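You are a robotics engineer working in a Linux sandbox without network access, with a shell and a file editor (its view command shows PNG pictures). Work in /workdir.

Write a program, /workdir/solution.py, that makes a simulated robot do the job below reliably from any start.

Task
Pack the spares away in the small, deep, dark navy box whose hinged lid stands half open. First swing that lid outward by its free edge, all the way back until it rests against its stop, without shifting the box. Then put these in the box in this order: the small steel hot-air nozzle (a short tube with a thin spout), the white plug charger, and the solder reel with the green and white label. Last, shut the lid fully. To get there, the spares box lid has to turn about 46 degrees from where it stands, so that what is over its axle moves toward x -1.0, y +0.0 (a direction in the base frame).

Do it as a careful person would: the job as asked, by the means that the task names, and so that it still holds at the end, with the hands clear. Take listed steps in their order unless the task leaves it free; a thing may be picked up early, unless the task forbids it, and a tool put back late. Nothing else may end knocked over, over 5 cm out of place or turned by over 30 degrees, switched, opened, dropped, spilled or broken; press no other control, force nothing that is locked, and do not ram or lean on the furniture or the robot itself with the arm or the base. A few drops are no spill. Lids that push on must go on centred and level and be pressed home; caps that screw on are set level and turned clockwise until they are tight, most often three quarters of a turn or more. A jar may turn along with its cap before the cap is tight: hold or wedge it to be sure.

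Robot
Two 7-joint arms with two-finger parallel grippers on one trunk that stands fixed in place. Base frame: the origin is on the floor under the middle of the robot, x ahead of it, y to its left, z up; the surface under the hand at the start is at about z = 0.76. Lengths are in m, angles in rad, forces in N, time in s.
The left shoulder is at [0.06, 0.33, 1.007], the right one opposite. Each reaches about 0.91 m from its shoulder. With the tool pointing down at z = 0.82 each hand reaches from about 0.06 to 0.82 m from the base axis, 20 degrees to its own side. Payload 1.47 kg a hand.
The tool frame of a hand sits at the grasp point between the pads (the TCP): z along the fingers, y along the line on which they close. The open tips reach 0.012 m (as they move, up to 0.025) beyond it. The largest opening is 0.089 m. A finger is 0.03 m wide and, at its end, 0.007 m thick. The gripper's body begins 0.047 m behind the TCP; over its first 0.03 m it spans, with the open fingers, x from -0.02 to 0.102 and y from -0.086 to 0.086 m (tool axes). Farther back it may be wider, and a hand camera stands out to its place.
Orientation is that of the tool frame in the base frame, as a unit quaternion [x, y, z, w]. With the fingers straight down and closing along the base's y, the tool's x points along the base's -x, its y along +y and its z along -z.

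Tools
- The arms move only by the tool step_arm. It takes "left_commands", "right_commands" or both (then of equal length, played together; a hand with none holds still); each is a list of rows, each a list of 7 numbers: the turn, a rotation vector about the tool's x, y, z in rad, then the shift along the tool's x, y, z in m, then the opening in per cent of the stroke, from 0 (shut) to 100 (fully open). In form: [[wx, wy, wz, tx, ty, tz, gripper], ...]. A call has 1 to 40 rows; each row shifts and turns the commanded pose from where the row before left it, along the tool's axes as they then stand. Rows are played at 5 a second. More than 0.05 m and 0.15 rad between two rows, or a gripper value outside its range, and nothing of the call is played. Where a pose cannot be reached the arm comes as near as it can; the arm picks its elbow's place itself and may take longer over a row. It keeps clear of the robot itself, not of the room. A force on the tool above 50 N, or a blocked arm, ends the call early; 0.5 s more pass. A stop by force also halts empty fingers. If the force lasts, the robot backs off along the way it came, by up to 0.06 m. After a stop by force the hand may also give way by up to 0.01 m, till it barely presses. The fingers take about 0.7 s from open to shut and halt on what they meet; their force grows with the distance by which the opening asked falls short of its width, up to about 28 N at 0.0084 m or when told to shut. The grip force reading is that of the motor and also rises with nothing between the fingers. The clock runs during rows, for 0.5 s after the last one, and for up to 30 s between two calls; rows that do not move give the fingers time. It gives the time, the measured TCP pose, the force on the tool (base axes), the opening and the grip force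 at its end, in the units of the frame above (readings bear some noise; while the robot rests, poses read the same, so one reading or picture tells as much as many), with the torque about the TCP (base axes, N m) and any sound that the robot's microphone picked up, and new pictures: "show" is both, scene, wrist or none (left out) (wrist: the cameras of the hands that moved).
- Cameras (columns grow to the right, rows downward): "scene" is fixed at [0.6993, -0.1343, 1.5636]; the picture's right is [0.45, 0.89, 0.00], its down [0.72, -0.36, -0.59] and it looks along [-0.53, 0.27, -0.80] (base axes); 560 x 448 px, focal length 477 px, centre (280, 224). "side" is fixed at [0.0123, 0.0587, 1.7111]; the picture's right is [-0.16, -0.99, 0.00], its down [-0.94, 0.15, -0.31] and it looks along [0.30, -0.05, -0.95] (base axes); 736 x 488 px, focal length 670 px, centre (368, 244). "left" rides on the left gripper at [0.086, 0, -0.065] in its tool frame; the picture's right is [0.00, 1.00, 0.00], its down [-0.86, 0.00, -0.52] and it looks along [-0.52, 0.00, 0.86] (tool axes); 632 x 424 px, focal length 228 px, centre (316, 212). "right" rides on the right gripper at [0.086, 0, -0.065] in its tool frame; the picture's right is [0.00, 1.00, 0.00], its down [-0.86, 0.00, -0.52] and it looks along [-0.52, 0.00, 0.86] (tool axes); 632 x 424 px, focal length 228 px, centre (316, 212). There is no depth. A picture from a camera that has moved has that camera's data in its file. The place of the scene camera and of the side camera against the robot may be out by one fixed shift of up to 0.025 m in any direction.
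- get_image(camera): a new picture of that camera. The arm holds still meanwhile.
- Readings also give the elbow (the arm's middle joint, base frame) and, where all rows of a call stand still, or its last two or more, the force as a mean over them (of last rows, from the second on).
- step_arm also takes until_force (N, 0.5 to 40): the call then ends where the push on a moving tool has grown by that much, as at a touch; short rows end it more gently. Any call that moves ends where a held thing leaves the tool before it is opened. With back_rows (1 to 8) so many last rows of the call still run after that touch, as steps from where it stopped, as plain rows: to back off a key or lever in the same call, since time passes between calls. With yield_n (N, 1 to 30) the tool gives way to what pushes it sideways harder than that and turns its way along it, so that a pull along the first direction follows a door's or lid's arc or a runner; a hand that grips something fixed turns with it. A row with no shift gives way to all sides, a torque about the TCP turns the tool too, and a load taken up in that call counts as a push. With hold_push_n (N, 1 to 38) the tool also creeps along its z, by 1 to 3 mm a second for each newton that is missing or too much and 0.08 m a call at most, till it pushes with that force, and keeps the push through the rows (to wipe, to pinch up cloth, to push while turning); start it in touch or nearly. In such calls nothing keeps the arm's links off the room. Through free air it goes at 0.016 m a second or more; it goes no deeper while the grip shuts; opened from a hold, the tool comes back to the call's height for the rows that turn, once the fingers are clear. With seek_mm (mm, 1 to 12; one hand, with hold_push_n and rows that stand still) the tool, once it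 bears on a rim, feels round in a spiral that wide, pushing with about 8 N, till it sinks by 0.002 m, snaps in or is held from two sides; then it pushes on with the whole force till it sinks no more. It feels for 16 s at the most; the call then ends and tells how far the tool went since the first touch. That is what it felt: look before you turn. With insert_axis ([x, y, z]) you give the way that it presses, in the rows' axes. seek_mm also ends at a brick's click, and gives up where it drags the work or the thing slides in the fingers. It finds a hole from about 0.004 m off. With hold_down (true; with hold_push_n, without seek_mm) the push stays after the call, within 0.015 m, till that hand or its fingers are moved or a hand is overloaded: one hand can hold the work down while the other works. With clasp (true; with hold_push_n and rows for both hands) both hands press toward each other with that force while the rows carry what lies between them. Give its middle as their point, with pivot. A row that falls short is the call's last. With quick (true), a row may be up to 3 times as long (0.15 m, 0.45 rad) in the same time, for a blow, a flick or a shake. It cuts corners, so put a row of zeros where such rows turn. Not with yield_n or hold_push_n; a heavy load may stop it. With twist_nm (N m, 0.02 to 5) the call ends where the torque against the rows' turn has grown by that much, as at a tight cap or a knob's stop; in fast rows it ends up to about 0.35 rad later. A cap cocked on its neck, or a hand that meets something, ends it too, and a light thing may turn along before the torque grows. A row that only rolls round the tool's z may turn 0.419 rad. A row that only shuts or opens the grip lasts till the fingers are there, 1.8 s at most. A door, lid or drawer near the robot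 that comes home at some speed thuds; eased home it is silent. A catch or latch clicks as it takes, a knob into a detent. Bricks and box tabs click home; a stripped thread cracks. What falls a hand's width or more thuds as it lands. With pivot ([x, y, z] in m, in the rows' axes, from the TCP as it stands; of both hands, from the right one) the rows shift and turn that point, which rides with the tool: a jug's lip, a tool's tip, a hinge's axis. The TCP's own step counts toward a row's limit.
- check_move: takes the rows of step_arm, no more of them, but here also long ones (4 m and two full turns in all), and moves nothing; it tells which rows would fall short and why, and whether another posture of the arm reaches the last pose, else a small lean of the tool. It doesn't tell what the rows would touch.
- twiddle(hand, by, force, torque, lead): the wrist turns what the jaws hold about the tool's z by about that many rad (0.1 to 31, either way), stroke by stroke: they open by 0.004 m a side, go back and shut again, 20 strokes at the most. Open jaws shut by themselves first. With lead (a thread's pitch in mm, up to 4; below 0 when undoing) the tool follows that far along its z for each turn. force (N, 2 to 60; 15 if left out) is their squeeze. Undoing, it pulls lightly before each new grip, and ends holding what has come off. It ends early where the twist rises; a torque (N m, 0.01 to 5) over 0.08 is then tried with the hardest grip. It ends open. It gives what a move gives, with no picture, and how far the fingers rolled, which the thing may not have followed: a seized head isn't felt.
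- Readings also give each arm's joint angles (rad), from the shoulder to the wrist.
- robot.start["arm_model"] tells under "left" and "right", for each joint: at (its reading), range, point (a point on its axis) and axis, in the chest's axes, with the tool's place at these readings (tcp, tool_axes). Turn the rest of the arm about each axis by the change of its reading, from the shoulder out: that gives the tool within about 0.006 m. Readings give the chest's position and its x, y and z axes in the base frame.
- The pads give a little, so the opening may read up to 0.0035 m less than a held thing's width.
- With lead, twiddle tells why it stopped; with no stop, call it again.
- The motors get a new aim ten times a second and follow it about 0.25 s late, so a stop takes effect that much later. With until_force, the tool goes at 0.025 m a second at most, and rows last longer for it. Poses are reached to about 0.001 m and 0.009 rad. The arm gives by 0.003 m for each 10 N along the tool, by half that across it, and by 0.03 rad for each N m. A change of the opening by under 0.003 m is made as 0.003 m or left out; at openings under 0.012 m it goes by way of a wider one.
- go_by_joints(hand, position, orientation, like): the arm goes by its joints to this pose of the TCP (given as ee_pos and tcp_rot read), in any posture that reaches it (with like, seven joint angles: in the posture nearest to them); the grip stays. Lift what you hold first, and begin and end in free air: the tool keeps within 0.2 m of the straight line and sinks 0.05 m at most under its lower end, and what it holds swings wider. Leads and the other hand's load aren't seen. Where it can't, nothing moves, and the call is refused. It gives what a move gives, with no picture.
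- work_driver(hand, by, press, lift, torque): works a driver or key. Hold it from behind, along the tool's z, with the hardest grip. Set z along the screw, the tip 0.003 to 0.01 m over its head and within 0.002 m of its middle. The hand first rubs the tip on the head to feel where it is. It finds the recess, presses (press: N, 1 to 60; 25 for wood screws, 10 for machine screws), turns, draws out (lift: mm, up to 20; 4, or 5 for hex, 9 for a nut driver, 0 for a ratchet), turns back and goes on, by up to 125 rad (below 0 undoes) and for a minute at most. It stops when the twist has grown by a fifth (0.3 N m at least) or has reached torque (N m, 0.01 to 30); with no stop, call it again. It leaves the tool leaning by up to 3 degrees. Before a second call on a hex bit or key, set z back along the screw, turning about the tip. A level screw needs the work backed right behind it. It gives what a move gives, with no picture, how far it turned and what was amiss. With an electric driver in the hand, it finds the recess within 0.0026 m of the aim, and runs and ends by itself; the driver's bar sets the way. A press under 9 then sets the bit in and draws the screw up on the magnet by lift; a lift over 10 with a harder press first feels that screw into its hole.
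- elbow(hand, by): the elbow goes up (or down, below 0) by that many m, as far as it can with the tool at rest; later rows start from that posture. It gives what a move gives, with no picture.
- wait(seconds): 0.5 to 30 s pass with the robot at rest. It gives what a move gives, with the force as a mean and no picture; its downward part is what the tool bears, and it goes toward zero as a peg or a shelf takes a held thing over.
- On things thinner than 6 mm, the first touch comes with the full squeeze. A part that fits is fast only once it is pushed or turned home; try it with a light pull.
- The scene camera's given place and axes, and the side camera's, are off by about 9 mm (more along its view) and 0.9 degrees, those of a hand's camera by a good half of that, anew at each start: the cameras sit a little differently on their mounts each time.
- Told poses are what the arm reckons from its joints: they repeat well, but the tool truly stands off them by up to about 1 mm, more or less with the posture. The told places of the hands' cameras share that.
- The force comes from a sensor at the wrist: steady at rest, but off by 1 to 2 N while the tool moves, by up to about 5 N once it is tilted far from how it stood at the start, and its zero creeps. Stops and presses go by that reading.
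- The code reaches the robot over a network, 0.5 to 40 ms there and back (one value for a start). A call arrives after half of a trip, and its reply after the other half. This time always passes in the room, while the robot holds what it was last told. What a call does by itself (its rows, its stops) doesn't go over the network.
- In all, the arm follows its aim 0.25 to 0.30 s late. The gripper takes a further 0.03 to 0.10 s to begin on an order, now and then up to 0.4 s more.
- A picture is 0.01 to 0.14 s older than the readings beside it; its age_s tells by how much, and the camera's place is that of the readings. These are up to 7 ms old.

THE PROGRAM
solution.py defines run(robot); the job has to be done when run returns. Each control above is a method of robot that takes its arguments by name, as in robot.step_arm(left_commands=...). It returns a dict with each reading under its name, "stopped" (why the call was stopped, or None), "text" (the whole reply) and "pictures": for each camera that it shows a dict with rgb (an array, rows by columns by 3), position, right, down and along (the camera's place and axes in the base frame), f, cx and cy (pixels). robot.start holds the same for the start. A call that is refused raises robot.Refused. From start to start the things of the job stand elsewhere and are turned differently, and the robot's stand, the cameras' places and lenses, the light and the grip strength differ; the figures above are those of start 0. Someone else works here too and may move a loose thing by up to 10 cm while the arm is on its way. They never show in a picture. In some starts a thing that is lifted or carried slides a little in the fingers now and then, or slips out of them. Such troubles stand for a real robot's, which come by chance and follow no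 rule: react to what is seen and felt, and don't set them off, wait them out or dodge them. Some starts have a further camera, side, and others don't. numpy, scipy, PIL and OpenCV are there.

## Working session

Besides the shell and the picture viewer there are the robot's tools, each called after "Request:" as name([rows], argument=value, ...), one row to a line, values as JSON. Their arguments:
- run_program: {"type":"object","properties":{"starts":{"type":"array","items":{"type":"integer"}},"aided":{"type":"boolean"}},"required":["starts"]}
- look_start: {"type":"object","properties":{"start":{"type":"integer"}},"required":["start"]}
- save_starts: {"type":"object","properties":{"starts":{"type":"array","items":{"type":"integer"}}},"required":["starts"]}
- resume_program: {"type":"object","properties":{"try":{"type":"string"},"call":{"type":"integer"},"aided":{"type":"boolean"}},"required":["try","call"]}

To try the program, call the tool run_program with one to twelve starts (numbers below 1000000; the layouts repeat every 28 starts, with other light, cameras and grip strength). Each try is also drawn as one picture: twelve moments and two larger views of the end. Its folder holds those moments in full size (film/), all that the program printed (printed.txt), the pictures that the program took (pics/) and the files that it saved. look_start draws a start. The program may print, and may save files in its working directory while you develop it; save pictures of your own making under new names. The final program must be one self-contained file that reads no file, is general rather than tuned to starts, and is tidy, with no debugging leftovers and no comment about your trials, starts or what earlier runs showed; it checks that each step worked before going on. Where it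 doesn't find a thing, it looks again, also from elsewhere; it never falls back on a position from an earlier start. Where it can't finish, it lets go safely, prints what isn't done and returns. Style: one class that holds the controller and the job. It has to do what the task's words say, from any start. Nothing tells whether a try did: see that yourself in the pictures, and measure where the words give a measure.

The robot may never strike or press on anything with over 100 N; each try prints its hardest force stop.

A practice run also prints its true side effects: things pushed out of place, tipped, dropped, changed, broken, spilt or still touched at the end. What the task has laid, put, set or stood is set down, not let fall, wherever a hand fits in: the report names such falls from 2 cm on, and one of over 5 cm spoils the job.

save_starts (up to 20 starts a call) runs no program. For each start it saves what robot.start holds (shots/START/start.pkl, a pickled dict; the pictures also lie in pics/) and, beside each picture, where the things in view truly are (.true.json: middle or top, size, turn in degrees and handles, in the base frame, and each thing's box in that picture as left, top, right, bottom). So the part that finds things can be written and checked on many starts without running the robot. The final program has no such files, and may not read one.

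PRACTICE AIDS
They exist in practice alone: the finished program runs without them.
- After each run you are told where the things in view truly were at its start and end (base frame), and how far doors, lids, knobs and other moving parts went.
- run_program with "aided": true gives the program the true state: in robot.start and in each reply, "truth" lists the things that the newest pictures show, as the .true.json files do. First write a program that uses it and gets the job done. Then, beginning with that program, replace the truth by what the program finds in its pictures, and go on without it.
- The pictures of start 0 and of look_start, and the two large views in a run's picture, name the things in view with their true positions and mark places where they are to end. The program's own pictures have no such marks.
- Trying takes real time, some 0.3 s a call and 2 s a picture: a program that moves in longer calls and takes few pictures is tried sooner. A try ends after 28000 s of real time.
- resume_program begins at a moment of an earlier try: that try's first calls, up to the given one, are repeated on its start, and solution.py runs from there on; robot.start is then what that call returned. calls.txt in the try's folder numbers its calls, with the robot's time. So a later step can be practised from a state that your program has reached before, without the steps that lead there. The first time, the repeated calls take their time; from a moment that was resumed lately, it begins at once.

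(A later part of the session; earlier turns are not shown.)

```bash
cd /workdir; ls; wc -l src/*.py
```

```text
bak
dev
fallback_015.py
pics
runs
shots
solution.py
src
start0
  259 src/a_models.py
  408 src/b_vision.py
  695 src/c_job.py
 1362 total
```

```bash
cd /workdir; cat src/c_job.py
```

```text
# ---------------------------------------------------------------- the arms
# A pose is (x, y, z, yaw, pitch, roll) of the TCP.

def upright(point, z, yaw):
    return np.array([point[0], point[1], z, yaw, 0.0, 0.0])


def slid_to(pose, z):
    """The pose moved along its fingers to the height z."""
    fingers = tool_axes(*pose[3:])[:, 2]
    return np.r_[pose[:3] + fingers * (z - pose[2]) / fingers[2], pose[3:]]


def grip_pose(spare, turn, pitch, roll):
    """Where the hand, turned and leaning so, holds the spare with its tips off the ground."""
    rest, axes = spare.rest, tool_axes(spare.heading + turn, pitch, roll)
    dip = 0.015 * abs(np.sin(pitch)) + (rest.width / 2 + 0.01) * abs(np.sin(roll))
    tips = spare.position + max(rest.bite, dip + 0.0025) * UP
    return np.r_[tips - axes @ [rest.offset, 0, tip_reach(rest.width)],
                 spare.heading + turn, pitch, roll]


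def held_solids(spare, turn, pitch):
    """The spare in the tool frame. Closing jaws roll it into line with themselves."""
    pose = grip_pose(spare, turn, pitch, 0.0)
    return [(solid - pose[:3]) @ tool_axes(*pose[3:]) for solid in spare_solids(spare)]


def waypoints(start, goal, step, turn=0.13):
    change = goal - start
    count = max(np.linalg.norm(change[:3]) / step, np.linalg.norm(change[3:]) / turn)
    return np.linspace(start, goal, int(count) + 2)[1:]


def arm_model(start, hand):
    model = start["arm_model"][hand]
    chest, axes = np.array(start["chest position"]), np.array(start["chest axes"])
    limits = np.array(model["range"])
    limits[3, 0] = STRAIGHT_ELBOW
    return SimpleNamespace(
        side=SIDE[hand], at=np.array(model["at"]), limits=limits,
        points=chest + model["point"] @ axes, axes=model["axis"] @ axes,
        tcp=chest + model["tcp"] @ axes, tool=(model["tool_axes"] @ axes).T)


def bearing(arm, point):
    return np.arctan2(*(point[:2] - arm.points[0, :2])[::-1])


def within_reach(arm, pose):
    """A pose above all things, drawn toward the shoulder if the arm would have to stretch."""
    outward, fingers = direction(bearing(arm, pose)), tool_axes(*pose[3:])[:, 2]
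    across = outward - (outward @ fingers) * fingers
    wrist = pose[:3] - 0.247 * fingers - 0.076 * across / np.linalg.norm(across) - arm.points[0]
    excess = wrist @ outward - np.sqrt(EASY_REACH ** 2 - wrist[2] ** 2)
    return np.r_[pose[:3] - max(excess, 0) * (pose[2] > CLEAR_Z) * outward, pose[3:]]


def joint_margin(arm, joints):
    return -np.pi if joints is None else np.min([joints - arm.limits[:, 0], arm.limits[:, 1] - joints])


def solve_joints(arm, joints, pose):
    """The nearest joint angles for a pose, as the arm itself picks them; None if out of reach."""
    target = tool_axes(*pose[3:])
    for _ in range(12):
        turned, shift, points, axes = np.eye(3), np.zeros(3), [], []
        for point, axis, own in zip(arm.points, arm.axes,
                                    rotation(arm.axes * (joints - arm.at)[:, None])):
            points.append(turned @ point + shift)
            axes.append(turned @ axis)
            turned, shift = turned @ own, shift + turned @ (point - own @ point)
        tcp = turned @ arm.tcp + shift
        error = np.r_[pose[:3] - tcp,
                      Rotation.from_matrix(target @ (turned @ arm.tool).T).as_rotvec()]
        if np.abs(error).max() < 0.001:
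            return joints
        jacobian = np.c_[np.cross(axes, tcp - np.array(points)), axes].T
        joints = joints + jacobian.T @ np.linalg.solve(jacobian @ jacobian.T + 1e-4 * np.eye(6), error)
    return None


def elbow_up(arm, pose):
    """Joint angles for a pose with the elbow above the line from shoulder to wrist."""
    heading = bearing(arm, pose)
    guess = [-arm.side * heading, 0.1, 0, 1.6, 0, 1.44, arm.side * wrap(pose[3] - heading)]
    return solve_joints(arm, np.array(guess), pose)


def wrist_turn(arm, start, goal):
    return abs(wrap(goal[3] - bearing(arm, goal)) - wrap(start[3] - bearing(arm, start)))


def route(arm, joints, start, goal):
    """The way round to a goal that keeps the joints off their limits.

    Gives the joints' least margin, the goal with its yaw unwound, and the joints there.
    """
    short, ways = wrap(goal[3] - start[3]), []
    for turn in (short, short - np.copysign(2 * np.pi, short)):
        end, now, margin = np.r_[goal[:3], start[3] + turn, goal[4:]], joints, np.pi
        for pose in waypoints(start, end, 0.05, 0.3):
            now = solve_joints(arm, now, within_reach(arm, pose))
            margin = min(margin, joint_margin(arm, now))
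            if margin < 0:
                break
        ways.append((margin, end, now))
        if margin > 0.03:
            break
    return max(ways, key=lambda way: way[0])


def ease(arm, poses, joints=None):
    """The joints' least margin through these poses, starting from these joints or elbow up."""
    joints = elbow_up(arm, within_reach(arm, poses[0])) if joints is None else joints
    start, least = poses[0], joint_margin(arm, joints)
    for goal in poses[1:]:
        if least > 0:
            margin, start, joints = route(arm, joints, start, goal)
            least = min(least, margin)
    return least


# ---------------------------------------------------------------- the job

class SparesPacker:
    """Opens the box, packs the spares and shuts it. A RuntimeError is a setback to try again."""

    def __init__(self, robot):
        self.robot = robot
        self.state = robot.start
        self.arms = {hand: arm_model(robot.start, hand) for hand in SIDE}
        self.opening = dict.fromkeys(SIDE, STROKE)
        self.hand = "left"
        self.parked = set()
        self.dead_ends = []
        self.settled = set()
        self.homes = {}
        self.surveys = 0
        self.mounts = None
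        self.box = None
        self.panel = np.zeros((0, 3))
        self.spares = {}
        self.packed = {}
        self.held = None

    def run(self):
        steps = [("find the box", self.survey), ("open the lid", self.open_lid),
                 *((f"pack the {name}", lambda name=name: self.pack(name)) for name in RESTS),
                 ("shut the lid", self.shut_lid)]
        while steps and self.attempt(*steps[0], ATTEMPTS):
            print("Done:", steps.pop(0)[0])
            self.settled.clear()
        self.attempt("let go", self.put_back, 2)
        self.attempt("clear the hands", lambda: self.park(self.hand), 2)
        if steps:
            print("NOT DONE:", ", ".join(name for name, _ in steps))

    def attempt(self, name, step, tries):
        for _ in range(tries):
            try:
                step()
                return True
            except (RuntimeError, self.robot.Refused) as setback:
                print(f"Setback ({name}): {setback}")
        return False

    # ------------------------------------------------------------ moving

    def tool(self, hand):
        return (np.array(self.state[hand + "_ee_pos"]),
                Rotation.from_quat(self.state[hand + "_tcp_rot"]).as_matrix())

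    def pose(self, hand=None):
        position, axes = self.tool(hand or self.hand)
        yaw, pitch, roll = Rotation.from_matrix(axes).as_euler("ZYX")
        return np.r_[position, yaw, -pitch, wrap(roll - np.pi)]

    def joints(self, hand):
        return np.array(self.state[hand + "_joint angles"])

    def gap(self):
        return self.state[self.hand + "_finger_gap"]

    def play(self, poses, **options):
        """Take the working hand through these poses; gives the reason if it was stopped."""
        position, axes = self.tool(self.hand)
        rows = []
        for pose in poses:
            turned = tool_axes(*pose[3:])
            row = np.r_[Rotation.from_matrix(axes.T @ turned).as_rotvec(),
                        axes.T @ (pose[:3] - position), 100 * self.opening[self.hand] / STROKE]
            rows.append(row.tolist())
            position, axes = pose[:3], turned
        self.parked.discard(self.hand)
        for first in range(0, len(rows), 40):
            self.state = self.robot.step_arm(**{self.hand + "_commands": rows[first:first + 40]},
                                             **options)
            if self.state["stopped"]:
                break
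        self.check_grip()
        return self.state["stopped"]

    def path_to(self, goal, step):
        arm, start = self.arms[self.hand], self.pose()
        end = route(arm, self.joints(self.hand), start, goal)[1]
        return [within_reach(arm, pose) for pose in waypoints(start, end, step)]

    def check_arrival(self, goal):
        miss = np.linalg.norm((self.pose() - within_reach(self.arms[self.hand], goal))[:3])
        if self.state["stopped"] or miss > 0.008:
            self.dead_ends.append((self.hand, goal))
            raise RuntimeError(f"the {self.hand} hand did not get there "
                               f"({self.state['stopped'] or 'out of reach'})")

    def move(self, goal, step=0.04, **options):
        self.play(self.path_to(goal, step), **options)
        self.check_arrival(goal)

    def fly(self, goal):
        """Go up and through free air to a pose, arriving with the elbow up."""
        self.rise()
        arm = self.arms[self.hand]
        pose = within_reach(arm, goal)
        self.parked.discard(self.hand)
        try:
            self.state = self.robot.go_by_joints(
                hand=self.hand, position=pose[:3].tolist(), like=elbow_up(arm, pose).tolist(),
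                orientation=Rotation.from_matrix(tool_axes(*pose[3:])).as_quat().tolist())
        except self.robot.Refused:
            self.play(self.path_to(goal, 0.04))
        self.check_grip()
        self.check_arrival(goal)

    def at_height(self, z):
        return np.r_[self.pose()[:2], z, self.pose()[3:]]

    def rise(self, z=LOOK_Z):
        if self.pose()[2] < z - 0.005:
            self.move(slid_to(self.pose(), z), 0.025)

    def feel_down(self, z, force):
        """Go straight down toward z; tells whether something stopped the hand first."""
        return bool(self.play(self.path_to(self.at_height(z), 0.003), until_force=force))

    def set_jaws(self, opening):
        self.opening[self.hand] = opening
        self.state = self.robot.step_arm(
            **{self.hand + "_commands": [[0, 0, 0, 0, 0, 0, 100 * opening / STROKE]]})

    def check_grip(self):
        """Notice a spare that has left the fingers, and where that was."""
        held = self.held
        if held and held.hand == self.hand and (
                self.gap() < 0.6 * held.spare.rest.width
                or "left the tool" in str(self.state["stopped"])):
            self.held = None
            held.spare.position[:2] = self.pose()[:2]
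            held.spare.exact = False
            raise RuntimeError(f"the {held.spare.name} slipped out of the fingers")

    def park(self, hand):
        self.hand = hand
        if hand not in self.parked:
            self.fly(upright((0.34, 0.48 * SIDE[hand]), 1.12, 0.0))
            self.parked.add(hand)

    def use(self, hand):
        """Make this the working hand, with the other one out of its way."""
        self.park("left" if hand == "right" else "right")
        self.hand = hand

    # ------------------------------------------------------------ planning

    def hands_for(self, point):
        if self.held:
            return [self.held.hand]
        return sorted(SIDE, key=lambda hand: -SIDE[hand] * point[1] - 0.1 * (hand == self.hand))

    def is_dead_end(self, hand, poses):
        return any(hand == other and apart(pose, end) < 0.015
                   and np.abs(wrap(pose - end)[3:]).max() < 0.1
                   for other, end in self.dead_ends for pose in poses)

    def choose(self, plans, purpose, joints=None):
        """The first of these plans (hand, poses, ...) that the arm can follow with ease."""
        tried = []
        for plan in itertools.islice(plans, 150):
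            margin = ease(self.arms[plan[0]], plan[1], joints)
            tried.append((min(margin, 0.06) if self.is_dead_end(*plan[:2]) else margin, plan))
            if tried[-1][0] > 0.2:
                break
        margin, plan = max(tried, key=lambda pair: pair[0], default=(0, None))
        if margin < 0.05:
            raise RuntimeError(f"no hand has room to {purpose}")
        return plan

    def obstacles(self, spare):
        others = [other for name, other in self.spares.items() if name != spare.name]
        return np.concatenate([box_points(self.box), self.panel, *map(spare_points, others)])

    def grips(self, spare):
        """Ways to grip a spare, with a merit for room and for leaning no more than needed."""
        rest, grips = spare.rest, []
        points, wanted = self.obstacles(spare), rest.fallen * LEAN_DOWN
        leans = np.radians([0, -10, 10, -20, 20, -30, 30])
        for play in (0.024, 0.010):
            planes = swept_planes(hand_solids(rest.width + play))
            for turn, pitch, roll in itertools.product(
                    np.arange(0, 2 * np.pi, rest.period or np.pi / 12), leans,
                    np.radians([0, -8, 8, -16, 16]) if rest.period else [0.0]):
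                pose = grip_pose(spare, turn, pitch, roll)
                axes = tool_axes(*pose[3:])
                room = clearance(planes, points, pose[:3], axes)[0]
                if room > 0.001 and (pose[:3] + axes @ [0.102, 0, -0.047])[2] > BENCH_Z + 0.015:
                    merit = (min(room, 0.008) + 0.1 * min(room, 0.02) + 0.15 * play
                             - 0.012 * abs(pitch - wanted) - 0.016 * abs(roll))
                    grips.append(SimpleNamespace(
                        merit=merit, angles=(turn, pitch, roll), opening=rest.width + play,
                        approach=[slid_to(pose, LOOK_Z), pose, slid_to(pose, CLEAR_Z)]))
        return sorted(grips, key=lambda grip: -grip.merit)

    def slots(self, spare, solids):
        """Poses at which a spare held so would stand in the box as (room, pose), the best first.

        The nozzle goes to a front corner, the charger to the middle and the reel on the charger.
        """
        foot, body, _, _ = box_frames(self.box)
        support, wishes, pull, enough = FLOOR_Z, [foot], 0.02, 0.008
        if spare.name == "nozzle":
            wishes, pull, enough = box_mouth(self.box)[[2, 5]], 0.2, 0.006
        elif spare.name == "reel":
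            support += self.spares["charger"].rest.solids[0][:, 2].max() + 0.0005
            wishes, pull = [self.packed["charger"]], 0.8
        z = support + np.concatenate(solids)[:, 2].max()
        planes = swept_planes(hand_solids(spare.rest.width + RELEASE) + solids)
        points = self.obstacles(spare)
        points = points[(points[:, 2] > support + 0.002) & (apart(points.T, foot) < 0.14)]
        options = []
        for yaw in self.box[2] + np.radians(np.arange(-110, 111, 10)):
            best, axes = np.zeros(2), tool_axes(yaw)
            for half, cell in ((0.03, 0.006), (0.0045, 0.0015)):
< truncated lines 344-386 >
...es()))
        for grip in itertools.islice(grips, 8 if rest.period else 24):
            turn, pitch, _ = grip.angles
            hold = (turn if rest.period else 0.0, pitch)
            if hold not in goals:
                goals[hold] = self.goals(spare, held_solids(spare, *hold))[:12 if rest.fallen else 3]
            for (rank, hand), (order, (room, goal)) in itertools.product(enumerate(hands),
                                                                         enumerate(goals[hold])):
                merit = (grip.merit + 1.5 * min(room, 0.004) - 0.0005 * rank
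                         - 0.0015 * order / len(goals[hold])
                         - 0.0003 * wrist_turn(self.arms[hand], grip.approach[1], goal))
                poses = [*grip.approach, slid_to(goal, CLEAR_Z), goal]
                plans.append((merit, (hand, poses, grip)))
        plans.sort(key=lambda pair: -pair[0])
        return self.choose((plan for _, plan in plans), f"take the {spare.name}")

    # ------------------------------------------------------------ looking

    def look(self):
        self.state = self.robot.wait(seconds=0.5)
        picture = self.robot.get_image(camera=self.hand)["pictures"][self.hand]
        position, axes = self.tool(self.hand)
        solids = finger_solids(self.gap())
        if self.held and self.held.hand == self.hand:
            solids += self.held.solids
        mount = self.mounts[self.hand] if self.mounts else np.zeros(6)
        return make_view(picture, self.hand, mount, [position + solid @ axes.T for solid in solids])

    def survey(self):
        """Look over the whole bench with both hands, each time from somewhat other places."""
        shift = np.array([0.03, 0.02, 0, 0.4, 0, 0]) * (0, 1, -1)[self.surveys % 3]
        self.surveys += 1
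        views = []
        for hand in SIDE:
            self.use(hand)
            for pose in SURVEY_POSES + shift:
                self.fly(pose * [1, SIDE[hand], 1, SIDE[hand], 1, 1])
                views.append(self.look())
        self.mounts = self.mounts or calibrate(views)
        if not self.mounts:
            raise RuntimeError("the cameras do not agree on the bench")
        if not self.locate_box(views):
            raise RuntimeError("the box is not to be seen")
        self.panel = panel_points(views, self.box)
        self.locate_spares(views)

    def observe(self, point):
        """Look down on a place from three sides and note what stands there now."""
        hand, poses = self.choose(
            ((hand, [upright(point, LOOK_Z, bearing(self.arms[hand], point) + turn + aside)
                     for turn in (-2.0, 0.0, 2.0)])
             for aside in (0, 0.5, -0.5) for hand in self.hands_for(point)), "look")
        self.use(hand)
        views = []
        for pose in poses:
            self.fly(pose)
            views.append(self.look())
        if point is self.box or box_has_moved(views, self.box, 0.004):
            if not self.locate_box(views):
                self.survey()
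        self.locate_spares(views, point)
        return views

    def locate_box(self, views):
        """Fit the box where it last stood, or else wherever the views show it."""
        fits = [fit_box(views, [*self.box[:3], angle]) for angle in LID_GUESSES
                if self.box is not None]
        if not fits or best_box(fits)[1] < 0.75:
            fits.append(search_box(views))
        box, share, count = best_box(fits)
        if share > 0.6 and count > 100:
            self.box = box
        return self.box is box

    def locate_spares(self, views, point=None):
        """Note the spares on the bench, the big ones first, as they may pass for the nozzle.

        A survey is exact enough to grip by, unless the spare may have fallen: that takes views
        from right above it.
        """
        masks = spare_masks(views, self.box, False)
        area, least_score = (BENCH_AREA, 0.3) if point is None else (square(point, 0.18), SURE)
        for name in ("charger", "reel", "nozzle"):
            if name in self.packed or (self.held and self.held.spare.name == name):
                continue
            spare = (search_dropped(views, masks, name, area) if name in self.homes
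                     else search_spare(views, masks, name, area, RESTS[name][0]))
            known = self.spares.get(name)
            if spare.score < least_score:
                continue
            if name == "charger":
                spare.heading = turn_to_prongs(views, masks, spare)
            spare.exact = spare.score > SURE and (name not in self.homes if point is None
                                                  else apart(spare.position, point) < 0.05)
            if spare.exact or not known or apart(spare.position, known.position) > 0.005:
                self.spares[name] = spare
            masks = [mask | cover(view, spare_solids(spare), 3) for view, mask in zip(views, masks)]

    def check_box(self, view, tolerance):
        """Make sure that the box stands as last seen; a doubt found groundless is not repeated."""
        if "box" not in self.settled and box_has_moved([view], self.box, tolerance):
            before = self.box
            self.observe(self.box)
            if apart(self.box, before) < 0.002:
                self.settled.add("box")
            raise RuntimeError("the box seemed to have moved")

    def check_spare(self, view, spare):
        """The same for a spare that the hand is about to take."""
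        masks = spare_masks([view], self.box, False)
        seen = max(fit_spare([view], masks, spare),
                   search_spare([view], masks, spare.name, square(spare.position, 0.03), spare.rest),
                   key=lambda fit: fit.score)
        if spare.name not in self.settled and (
                seen.score < 0.3 or apart(seen.position, spare.position) > 0.007):
            if self.home_in(spare.name) and apart(self.spares[spare.name].position, spare.position) < 0.003:
                self.settled.add(spare.name)
            raise RuntimeError(f"the {spare.name} seemed to have moved")

    def over_box(self, point):
        foot, body, _, _ = box_frames(self.box)
        return bool((np.abs((point - foot) @ body)[:2] < INNER_HALF).all())

    def home_in(self, name):
        """Look at a spare's supposed place, and at any better lead; tells whether it is found."""
        tried = None
        for _ in range(3):
            spare = self.spares.get(name)
            if spare is not tried and not spare.exact and not self.over_box(spare.position):
                self.observe(spare.position)
            tried = spare
        return name in self.spares and self.spares[name].exact

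    def find(self, name):
        """Look for a spare where it last was, in the box and all over the bench.

        Gives the spare if it is on the bench, and None if it is in the box.
        """
        last = self.spares.get(name)
        if self.home_in(name):
            return self.spares[name]
        if name in self.homes:
            inside = search_in_box(self.observe(self.box), self.box, name)
            if inside is not None:
                self.spares[name], self.packed[name] = last, inside
                return None
        self.survey()
        if self.home_in(name):
            return self.spares[name]
        if name not in self.homes or not self.over_box(last.position):
            raise RuntimeError(f"the {name} is not to be seen")
        print(f"The {name} does not show in the box, but left the hand over it and is nowhere else")
        self.spares[name], self.packed[name] = last, last.position
        return None

    # ------------------------------------------------------------ the lid

    def lid_point(self, angle, radius, thickness=0.0):
        _, _, hinge, lid = box_frames([*self.box[:3], angle])
        return hinge + lid @ [radius, 0, thickness]

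    def stroke(self, points):
        """Bring a shut hand down to the first of these TCP points and sweep it along the rest."""
        planes = swept_planes(hand_solids(0.0))
        yaws = [self.box[2], self.box[2] + np.pi]
        yaws = [yaw for yaw in yaws if clearance(planes, self.panel, points, tool_axes(yaw)).min() > 0]
        hand, poses = self.choose(
            ((hand, [upright(points[0], LOOK_Z, yaw), *(np.r_[point, yaw, 0, 0] for point in points)])
             for yaw in yaws for hand in self.hands_for(self.box)), "reach the lid")
        self.use(hand)
        self.fly(poses[0])
        self.set_jaws(0.0)
        self.check_box(self.look(), 0.004)
        self.move(poses[1], 0.015)
        if len(poses) > 2 and self.play(poses[2:]):
            raise RuntimeError("the hand was stopped at the lid")

    def open_lid(self):
        """Push the tab on the lid's free edge back along its arc until the lid is at its stop."""
        for _ in range(3):
            if self.box[3] > LID_STOP - np.radians(3):
                return
            if self.box[3] < np.radians(40):
                raise RuntimeError("the lid has fallen shut")
            front = direction(self.box[2])
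            angles = np.linspace(self.box[3], LID_STOP + np.radians(0.3), 20)
            arc = [self.lid_point(angle, TAB_RADIUS) + 0.015 * front + 0.013 * UP for angle in angles]
            self.stroke([arc[0] + 0.012 * front, arc[0] + 0.005 * front, *arc, arc[-1], arc[-1],
                         arc[-1] + 0.015 * front])
            self.observe(self.box)
        raise RuntimeError("the lid is not at its stop")

    def shut_lid(self):
        """Swing the lid down from behind, then press its free edge home past the catch."""
        def tip_on_lid(angle):
            return (self.lid_point(angle, 0.093, LID_THICKNESS) - 0.015 * direction(self.box[2])
                    + tip_reach(0.0) * UP)

        if self.box[3] > np.radians(10):
            arc = [tip_on_lid(angle) for angle in np.linspace(self.box[3], np.radians(12), 30)]
            self.stroke([arc[0] - 0.014 * direction(self.box[2]) + 0.004 * UP, *arc])
            self.observe(self.box)
            if self.box[3] > np.radians(10):
                raise RuntimeError("the lid is still up")
        self.stroke([tip_on_lid(0) + 0.02 * UP])
        shut = tip_on_lid(0)[2]
        for force in (10, 20, 30, 40, 40):
            self.feel_down(shut - 0.025, force)
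            self.move(self.at_height(shut + 0.01), 0.005)
            if self.feel_down(shut - 0.004, 3) and self.pose()[2] < shut + 0.002:
                self.rise()
                return
            self.move(self.at_height(shut + 0.01), 0.005)
        raise RuntimeError("the lid does not go home")

    # ------------------------------------------------------------ the spares

    def pack(self, name):
        if self.held:
            self.observe(self.box)
        else:
            spare = self.find(name)
            if not spare:
                return
            if self.box[3] < LID_STOP - np.radians(5):
                self.open_lid()
            self.pick(spare)
        self.put_away()
        if self.find(name):
            raise RuntimeError(f"the {name} is not in the box yet")

    def pick(self, spare):
        """Grip a spare. Under one that may have been dropped, first feel how low the ground is."""
        spare.exact, dropped = False, spare.name in self.homes
        hand, (above, pose, *_), grip = self.plan_pick(spare)
        self.use(hand)
        self.fly(above)
        self.opening[hand] = grip.opening
        for z in (CLEAR_Z, pose[2] + 0.04):
            self.move(slid_to(pose, z), 0.03)
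            view = self.look()
            self.check_box(view, 0.008)
            if not dropped:
                self.check_spare(view, spare)
        self.move(pose, 0.005, until_force=6)
        if dropped:
            tips = (pose[:3] + hand_solids(grip.opening)[0] @ tool_axes(*pose[3:]).T)[:, 2].min()
            on_bench = self.feel_down(pose[2] - (tips - BENCH_Z) - 0.007, 3)
            pose = np.r_[pose[:2], pose[2] if on_bench else pose[2] + TABLE_Z - BENCH_Z, pose[3:]]
            self.move(pose, 0.003)
        self.set_jaws(0.0)
        if abs(self.gap() - spare.rest.width) > 0.004:
            self.set_jaws(grip.opening)
            raise RuntimeError(f"the fingers did not close on the {spare.name}")
        self.homes.setdefault(spare.name, spare.position.copy())
        self.held = SimpleNamespace(hand=hand, spare=spare, turn=grip.angles[0], origin=pose,
                                    solids=held_solids(spare, *grip.angles[:2]))

    def carry(self, goal):
        """Take the held spare to over a goal, no higher than what is in the way demands."""
        planes = swept_planes(hand_solids(self.gap()) + self.held.solids)
        points = self.obstacles(self.held.spare)
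        for z in np.arange(max(0.90, self.pose()[2]), LOOK_Z + 0.02, 0.02):
            start = slid_to(self.pose(), z)
            end = route(self.arms[self.hand], self.joints(self.hand), start, slid_to(goal, z))[1]
            if all(clearance(planes, points, pose[:3], tool_axes(*pose[3:]))[0] > 0.008
                   for pose in waypoints(start, end, 0.02)):
                break
        self.rise(z)
        self.move(slid_to(goal, z), 0.025)

    def set_down(self, goal):
        """Lower the held spare until it is borne, and let go of it there."""
        self.move(slid_to(goal, goal[2] + 0.022), 0.005, until_force=6)
        for force in (2.5, 5):
            borne = self.play(self.path_to(slid_to(goal, goal[2] - 0.004), 0.003), until_force=force)
            if not borne or self.pose()[2] < goal[2] + 0.003:
                break
        spare, self.held = self.held.spare, None
        self.set_jaws(max(self.gap() + RELEASE, 0.012))
        self.move(slid_to(goal, goal[2] + 0.07), 0.01)
        self.rise()

    def put_away(self):
        """Set the held spare in the box or, if it had fallen over, upright on the bench."""
        held, spare = self.held, self.held.spare
        self.hand = held.hand
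        plans = ((held.hand, [self.pose(), self.at_height(CLEAR_Z), slid_to(goal, CLEAR_Z), goal])
                 for _, goal in self.goals(spare, held.solids))
        goal = self.choose(plans, f"put the {spare.name} away", self.joints(held.hand))[1][-1]
        self.carry(goal)
        self.check_box(self.look(), 0.004)
        try:
            self.set_down(goal)
        except RuntimeError:
            self.put_back()  # a bump shifts the spare in the fingers, so it has to be gripped anew
            raise
        middle = goal[:3] + tool_axes(*goal[3:]) @ held.solids[0].mean(0)
        spare.position, spare.heading = np.r_[middle[:2], FLOOR_Z], goal[3] - held.turn

    def put_back(self):
        """Set whatever is still held down where it was taken from."""
        if self.held:
            self.hand = self.held.hand
            self.carry(self.held.origin)
            self.set_down(self.held.origin)


def run(robot):
    SparesPacker(robot).run()
```

```bash
cd /workdir; sed -n 340,392p src/c_job.py
```

```text
        options = []
        for yaw in self.box[2] + np.radians(np.arange(-110, 111, 10)):
            best, axes = np.zeros(2), tool_axes(yaw)
            for half, cell in ((0.03, 0.006), (0.0045, 0.0015)):
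                local = grid(square(best, half), cell, z - BENCH_Z).reshape(-1, 3)
                spots = foot + local @ body.T
                room = clearance(planes, points, spots, axes)
                middles = spots + axes @ solids[0].mean(0)
                astray = np.linalg.norm((middles[:, None] - wishes)[..., :2], axis=2).min(1)
                merit = np.minimum(room, enough) - pull * astray
                k = merit.argmax()
                best = local[k]
            if room[k] > -0.001:
                options.append((merit[k], room[k], upright(spots[k], z, yaw)))
        return [option[1:] for option in sorted(options, key=lambda option: -option[0])]

    def clearings(self, spare, solids):
        """The same for poses at which a fallen spare would tip onto its foot.

        They lie amid the places where things have stood, and so away from the bench's edges.
        """
        places = [np.r_[self.box[:2], BENCH_Z], *self.homes.values(),
                  *(other.position for name, other in self.spares.items() if name not in self.homes)]
        middle = np.mean(places, axis=0)
        spots = np.linspace(middle, places, 6).reshape(-1, 3)
        parts = hand_solids(spare.rest.width + RELEASE) + solids
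        planes, points, options = swept_planes(parts), self.obstacles(spare), []
        for yaw in np.arange(12) * np.pi / 6:
            axes = tool_axes(yaw, LEAN_UP)
            lowest = (np.concatenate(parts) @ axes[2]).min()
            positions = spots - np.r_[axes[:2] @ solids[0].mean(0), lowest]
            room = clearance(planes, points, positions, axes)
            merit = np.minimum(room, 0.02) - 0.1 * apart(spots.T, middle)
            k = merit.argmax()
            if room[k] > 0.004:
                options.append((merit[k], room[k], np.r_[positions[k], yaw, LEAN_UP, 0]))
        return [option[1:] for option in sorted(options, key=lambda option: -option[0])]

    def goals(self, spare, solids):
        return (self.clearings if spare.rest.fallen else self.slots)(spare, solids)

    def plan_pick(self, spare):
        """A hand and a grip with room both where the spare lies and where it is to go."""
        rest, goals, plans = spare.rest, {}, []
        hands = self.hands_for((spare.position[:2] + self.box[:2]) / 2)
        grips = (grip for grip in self.grips(spare)
                 if any(ease(arm, grip.approach) > 0.05 for arm in self.arms.values()))
        for grip in itertools.islice(grips, 8 if rest.period else 24):
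            turn, pitch, _ = grip.angles
            hold = (turn if rest.period else 0.0, pitch)
            if hold not in goals:
                goals[hold] = self.goals(spare, held_solids(spare, *hold))[:12 if rest.fallen else 3]
            for (rank, hand), (order, (room, goal)) in itertools.product(enumerate(hands),
```

```bash
cd /workdir; cat src/a_models.py
```

```text
"""Pack the hot-air nozzle, the plug charger and the solder reel into the navy spares box.

Everything is found with the two hand cameras. Their mounts are first calibrated against the
grain of the bench; then the outlines of simple solid models are fitted to the pictures. The
box is too light to be felt, so each move near it is planned for clearance beforehand and
checked by sight afterwards. Lengths are in m, angles in rad and forces in N.
"""
import itertools
from types import SimpleNamespace
from typing import NamedTuple

import cv2
import numpy as np
from scipy import ndimage
from scipy.optimize import least_squares
from scipy.spatial import ConvexHull
from scipy.spatial.transform import Rotation

SIDE = {"left": 1, "right": -1}
UP = np.array([0.0, 0.0, 1.0])
STROKE = 0.089
STRAIGHT_ELBOW = 0.4
EASY_REACH = 0.637

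BENCH_Z = 0.76
TABLE_Z = 0.748
BENCH_AREA = (0.14, 0.88, -0.42, 0.38)
FLOOR_Z = BENCH_Z + 0.004
RIM_Z = BENCH_Z + 0.074
CLEAR_Z = 0.96
LOOK_Z = 1.03

INNER_HALF = np.array([0.047, 0.0525])
LID_THICKNESS = 0.0065
TAB_RADIUS = 0.108
LID_STOP = np.radians(100)
LID_GUESSES = np.radians([3, 30, 54, 78, 100])

ATTEMPTS = 10
SURE = 0.65
RELEASE = 0.0045
LEAN_DOWN = np.radians(-30)
LEAN_UP = np.radians(45)
SURVEY_POSES = np.array([[0.31, 0.14, 1.10, 3.1, 0, 0], [0.45, -0.08, 1.08, -1.6, 0.15, 0],
                         [0.55, 0.08, 1.08, 0.3, 0.3, 0]])


# ---------------------------------------------------------------- solids
# A solid is convex and given by its corners: a lower ring followed by an upper one.

def rotation(vector):
    return Rotation.from_rotvec(vector).as_matrix()


def wrap(angle):
    return (angle + np.pi) % (2 * np.pi) - np.pi


def direction(heading):
    return np.array([np.cos(heading), np.sin(heading), 0.0])


def apart(a, b):
    """The distance between two places as seen from above."""
    return np.hypot(a[0] - b[0], a[1] - b[1])


def tool_axes(yaw, pitch=0.0, roll=0.0):
    """Fingers down with the camera toward yaw; a positive pitch lifts the camera."""
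    return Rotation.from_euler("ZYX", [yaw, -pitch, np.pi + roll]).as_matrix()


def grid(area, cell, z):
    x, y = np.meshgrid(np.arange(*area[:2], cell), np.arange(*area[2:], cell), indexing="ij")
    return np.dstack([x, y, np.full_like(x, z)])


def square(point, half):
    return point[0] - half, point[0] + half + 1e-6, point[1] - half, point[1] + half + 1e-6


def oblong(x0, x1, half, z, chamfer=0.002):
    side = [(x0, half - chamfer), (x0 + chamfer, half), (x1 - chamfer, half), (x1, half - chamfer)]
    return np.array([(x, y, z) for x, y in side] + [(x, -y, z) for x, y in side[::-1]])


def circle(radius, z):
    return np.array([radius * direction(a) + z * UP for a in np.arange(16) * np.pi / 8])


def slab(x0, x1, half, z0, z1, chamfer=0.002):
    return np.r_[oblong(x0, x1, half, z0, chamfer), oblong(x0, x1, half, z1, chamfer)]


def cylinder(radius, z0, z1):
    return np.r_[circle(radius, z0), circle(radius, z1)]


def along_ring(ring, spacing=0.004):
    return np.concatenate([np.linspace(a, b, int(np.linalg.norm(b - a) / spacing) + 1, False)
                           for a, b in zip(ring, np.roll(ring, -1, axis=0))])


# ---------------------------------------------------------------- the box
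# A box is (x, y, heading of its front, angle of its lid).

def box_frames(box):
    """Origin and axes of the body, and of the lid at its hinge."""
    foot, body = np.array([box[0], box[1], BENCH_Z]), rotation(box[2] * UP)
    return foot, body, foot + body @ [-0.05, 0, RIM_Z - BENCH_Z], body @ rotation([0, -box[3], 0])


def box_solids(box):
    """Body, lid and tab."""
    foot, body, hinge, lid = box_frames(box)
    walls = np.r_[oblong(-0.0477, 0.0477, 0.0531, 0), oblong(-0.0493, 0.0493, 0.0547, 0.073)]
    return [foot + walls @ body.T,
            hinge + slab(0.0012, 0.0992, 0.0542, 0.0014, 0.0061) @ lid.T,
            hinge + slab(0.0992, 0.1066, 0.0146, 0.0013, 0.0048, 0) @ lid.T]


def box_mouth(box):
    foot, body, _, _ = box_frames(box)
    return foot + oblong(-INNER_HALF[0], *INNER_HALF, RIM_Z - BENCH_Z, 0) @ body.T


def box_points(box):
    """Points of the rim and the lid that a hand coming from above can meet."""
    _, _, hinge, lid = box_frames(box)
    body, cover, tab = box_solids(box)
    face = hinge + grid((0.004, 0.1, -0.054, 0.055), 0.009, 0).reshape(-1, 3) @ lid.T
    rings = (box_mouth(box), body[8:], cover[:8], cover[8:], tab[:8])
    return np.concatenate([face, *map(along_ring, rings)])


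# ---------------------------------------------------------------- the spares

class Rest(NamedTuple):
    """A way in which a spare can lie, with its origin under the place to grip."""
    solids: list         # its shape
    face: list           # the solids that look pale from above, the main one first
    level: float         # the height of that face
    size: float          # about its radius
    period: float        # the turn after which it looks the same; 0 if round, else gripped along y
    width: float         # the jaws' gap on it
    bite: float          # how high the finger tips hold it
    offset: float = 0.0  # how far it sits toward the camera's side of the pads
    mirror: list = []    # room in which polished steel shows no edges of its own
    fallen: bool = False  # whether it has to be stood up first; its top then points along x


def tipped(solids, degrees, shift):
    return [solid @ rotation(np.radians(degrees)).T + shift for solid in solids]


NOZZLE = [cylinder(0.011, 0, 0.012), np.r_[circle(0.011, 0.012), circle(0.003, 0.021)],
          cylinder(0.003, 0.021, 0.034)]
CHARGER = [slab(-0.0215, 0.0215, 0.0175, 0, 0.0235, 0.003),
           *(slab(0.022, 0.041, 0.002, 0.010, 0.014, 0) + [0, y, 0] for y in (-0.0095, 0.0095))]
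REEL = [cylinder(0.015, 0.002, 0.022), cylinder(0.0225, 0, 0.002), cylinder(0.0225, 0.022, 0.024)]


def lying_nozzle(tilt, height):
    """Only the top of the tube looks pale, as its flanks and its end mirror the bench."""
    tube, neck = cylinder(0.011, 0, 0.0135), cylinder(0.006, 0.015, 0.019)
    *solids, gleam, neck = tipped([*NOZZLE, tube[tube[:, 0] < -0.006], neck], [0, tilt, 0], height * UP)
    return Rest(solids, [gleam, solids[2]], 0.016, 0.008, 2 * np.pi, 0.022, 0.004,
                mirror=[neck], fallen=True)


def edgewise_charger():
    solids = tipped(CHARGER, [90, 0, 0], [0, 0.012, 0.0175])
    return Rest(solids, solids[:1], 0.03, 0.016, np.pi, 0.024, 0.018)


def edgewise_reel():
    """The flanks of the wound solder mirror the bench, so it looks thinner than it is."""
    face = [cylinder(0.011, 0.002, 0.022) - [0.002, 0, 0], cylinder(0.0215, 0, 0.003),
            cylinder(0.0215, 0.021, 0.024)]
    solids = tipped(REEL + face, [0, 90, 0], [-0.012, 0, 0.0225])
    return Rest(solids[:3], solids[3:], 0.03, 0.016, np.pi, 0.045, 0.01, fallen=True)


RESTS = {
    "nozzle": [Rest(NOZZLE, NOZZLE[1:2], 0.015, 0.010, 0, 0.006, 0.0225, 0.005,
                    mirror=[cylinder(0.008, 0.021, 0.034)]),
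               lying_nozzle(90, 0.0113), lying_nozzle(111, 0.0149)],
    "charger": [Rest(CHARGER, CHARGER[:1], 0.02, 0.021, np.pi, 0.036, 0.011, -0.005),
                edgewise_charger()],
    "reel": [Rest(REEL, REEL[1:], 0.024, 0.022, 0, 0.045, 0.005, -0.003), edgewise_reel()],
}


def placed(solids, position, heading):
    return [position + solid @ rotation(heading * UP).T for solid in solids]


def spare_solids(spare):
    return placed(spare.rest.solids, spare.position, spare.heading)


def spare_points(spare):
    return np.concatenate([along_ring(ring) for solid in spare_solids(spare)
                           for ring in np.split(solid, 2)])


# ---------------------------------------------------------------- the hand

def finger_profile(gap):
    """A finger's outer side as (y, z) in the tool frame, from the tip to the knuckle."""
    swing = np.arcsin((gap / 2 - 0.009) / 0.055)
    tip = 0.055 * np.cos(swing) - 0.030
    steps = ((0, 0), (0.007, 0), (0.013, 0.009), (0.013, 0.041), (0.029, 0.0565))
    knuckle = (0.035 + 0.056 * np.sin(swing + 0.47), -0.091 + 0.056 * np.cos(swing + 0.47))
    return np.array([(gap / 2 + y, tip - z) for y, z in steps] + [knuckle])


def tip_reach(gap):
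    return finger_profile(gap)[0, 1]


def hand_solids(gap):
    """Fingers, links, body, rear block, camera, flange and wrist in the tool frame."""
    def across(profile, half):
        return np.array([(x, s * y, z) for y, z in profile for x in (-half, half) for s in (1, -1)])

    profile = finger_profile(gap)
    return [across(profile[:4], 0.015), across(profile[3:5], 0.012), across(profile[4:], 0.007),
            oblong(-0.018, 0.018, 0.053, -0.047, 0), oblong(-0.056, 0, 0.016, -0.078, 0),
            oblong(0, 0.102, 0.025, -0.047, 0), circle(0.04, -0.075), circle(0.11, -0.19)[::2]]


def finger_solids(gap):
    """Each finger and its links on their own, as they stand in the hand camera's way."""
    profile = finger_profile(gap)
    root = (gap / 2, profile[3, 1])
    return [np.array([(x, s * y, z) for y, z in part for x in (-0.016, 0.016)])
            for part in ([*profile[:4], root], [*profile[3:], root, (0.01, -0.06)])
            for s in (1, -1)]


def swept_planes(solids):
    """Bounding planes of the room that each solid sweeps when the tool is drawn back."""
    return [np.unique(ConvexHull(np.r_[solid, solid - UP]).equations.round(6), axis=0)
            for solid in solids]


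def clearance(planes, points, positions, axes):
    """For each TCP position, how near the swept solids come to any of the points."""
    points = (points @ axes).astype(np.float32)
    positions = (np.reshape(positions, (-1, 3)) @ axes).astype(np.float32)
    least = np.full(len(positions), 1.0, np.float32)
    for faces in planes:
        outside = np.full((len(positions), len(points)), -1.0, np.float32)
        for face in faces.astype(np.float32):
            np.maximum(outside, points @ face[:3] + (face[3] - positions @ face[:3])[:, None], outside)
        least = np.minimum(least, outside.min(1, initial=1.0))
    return least
```

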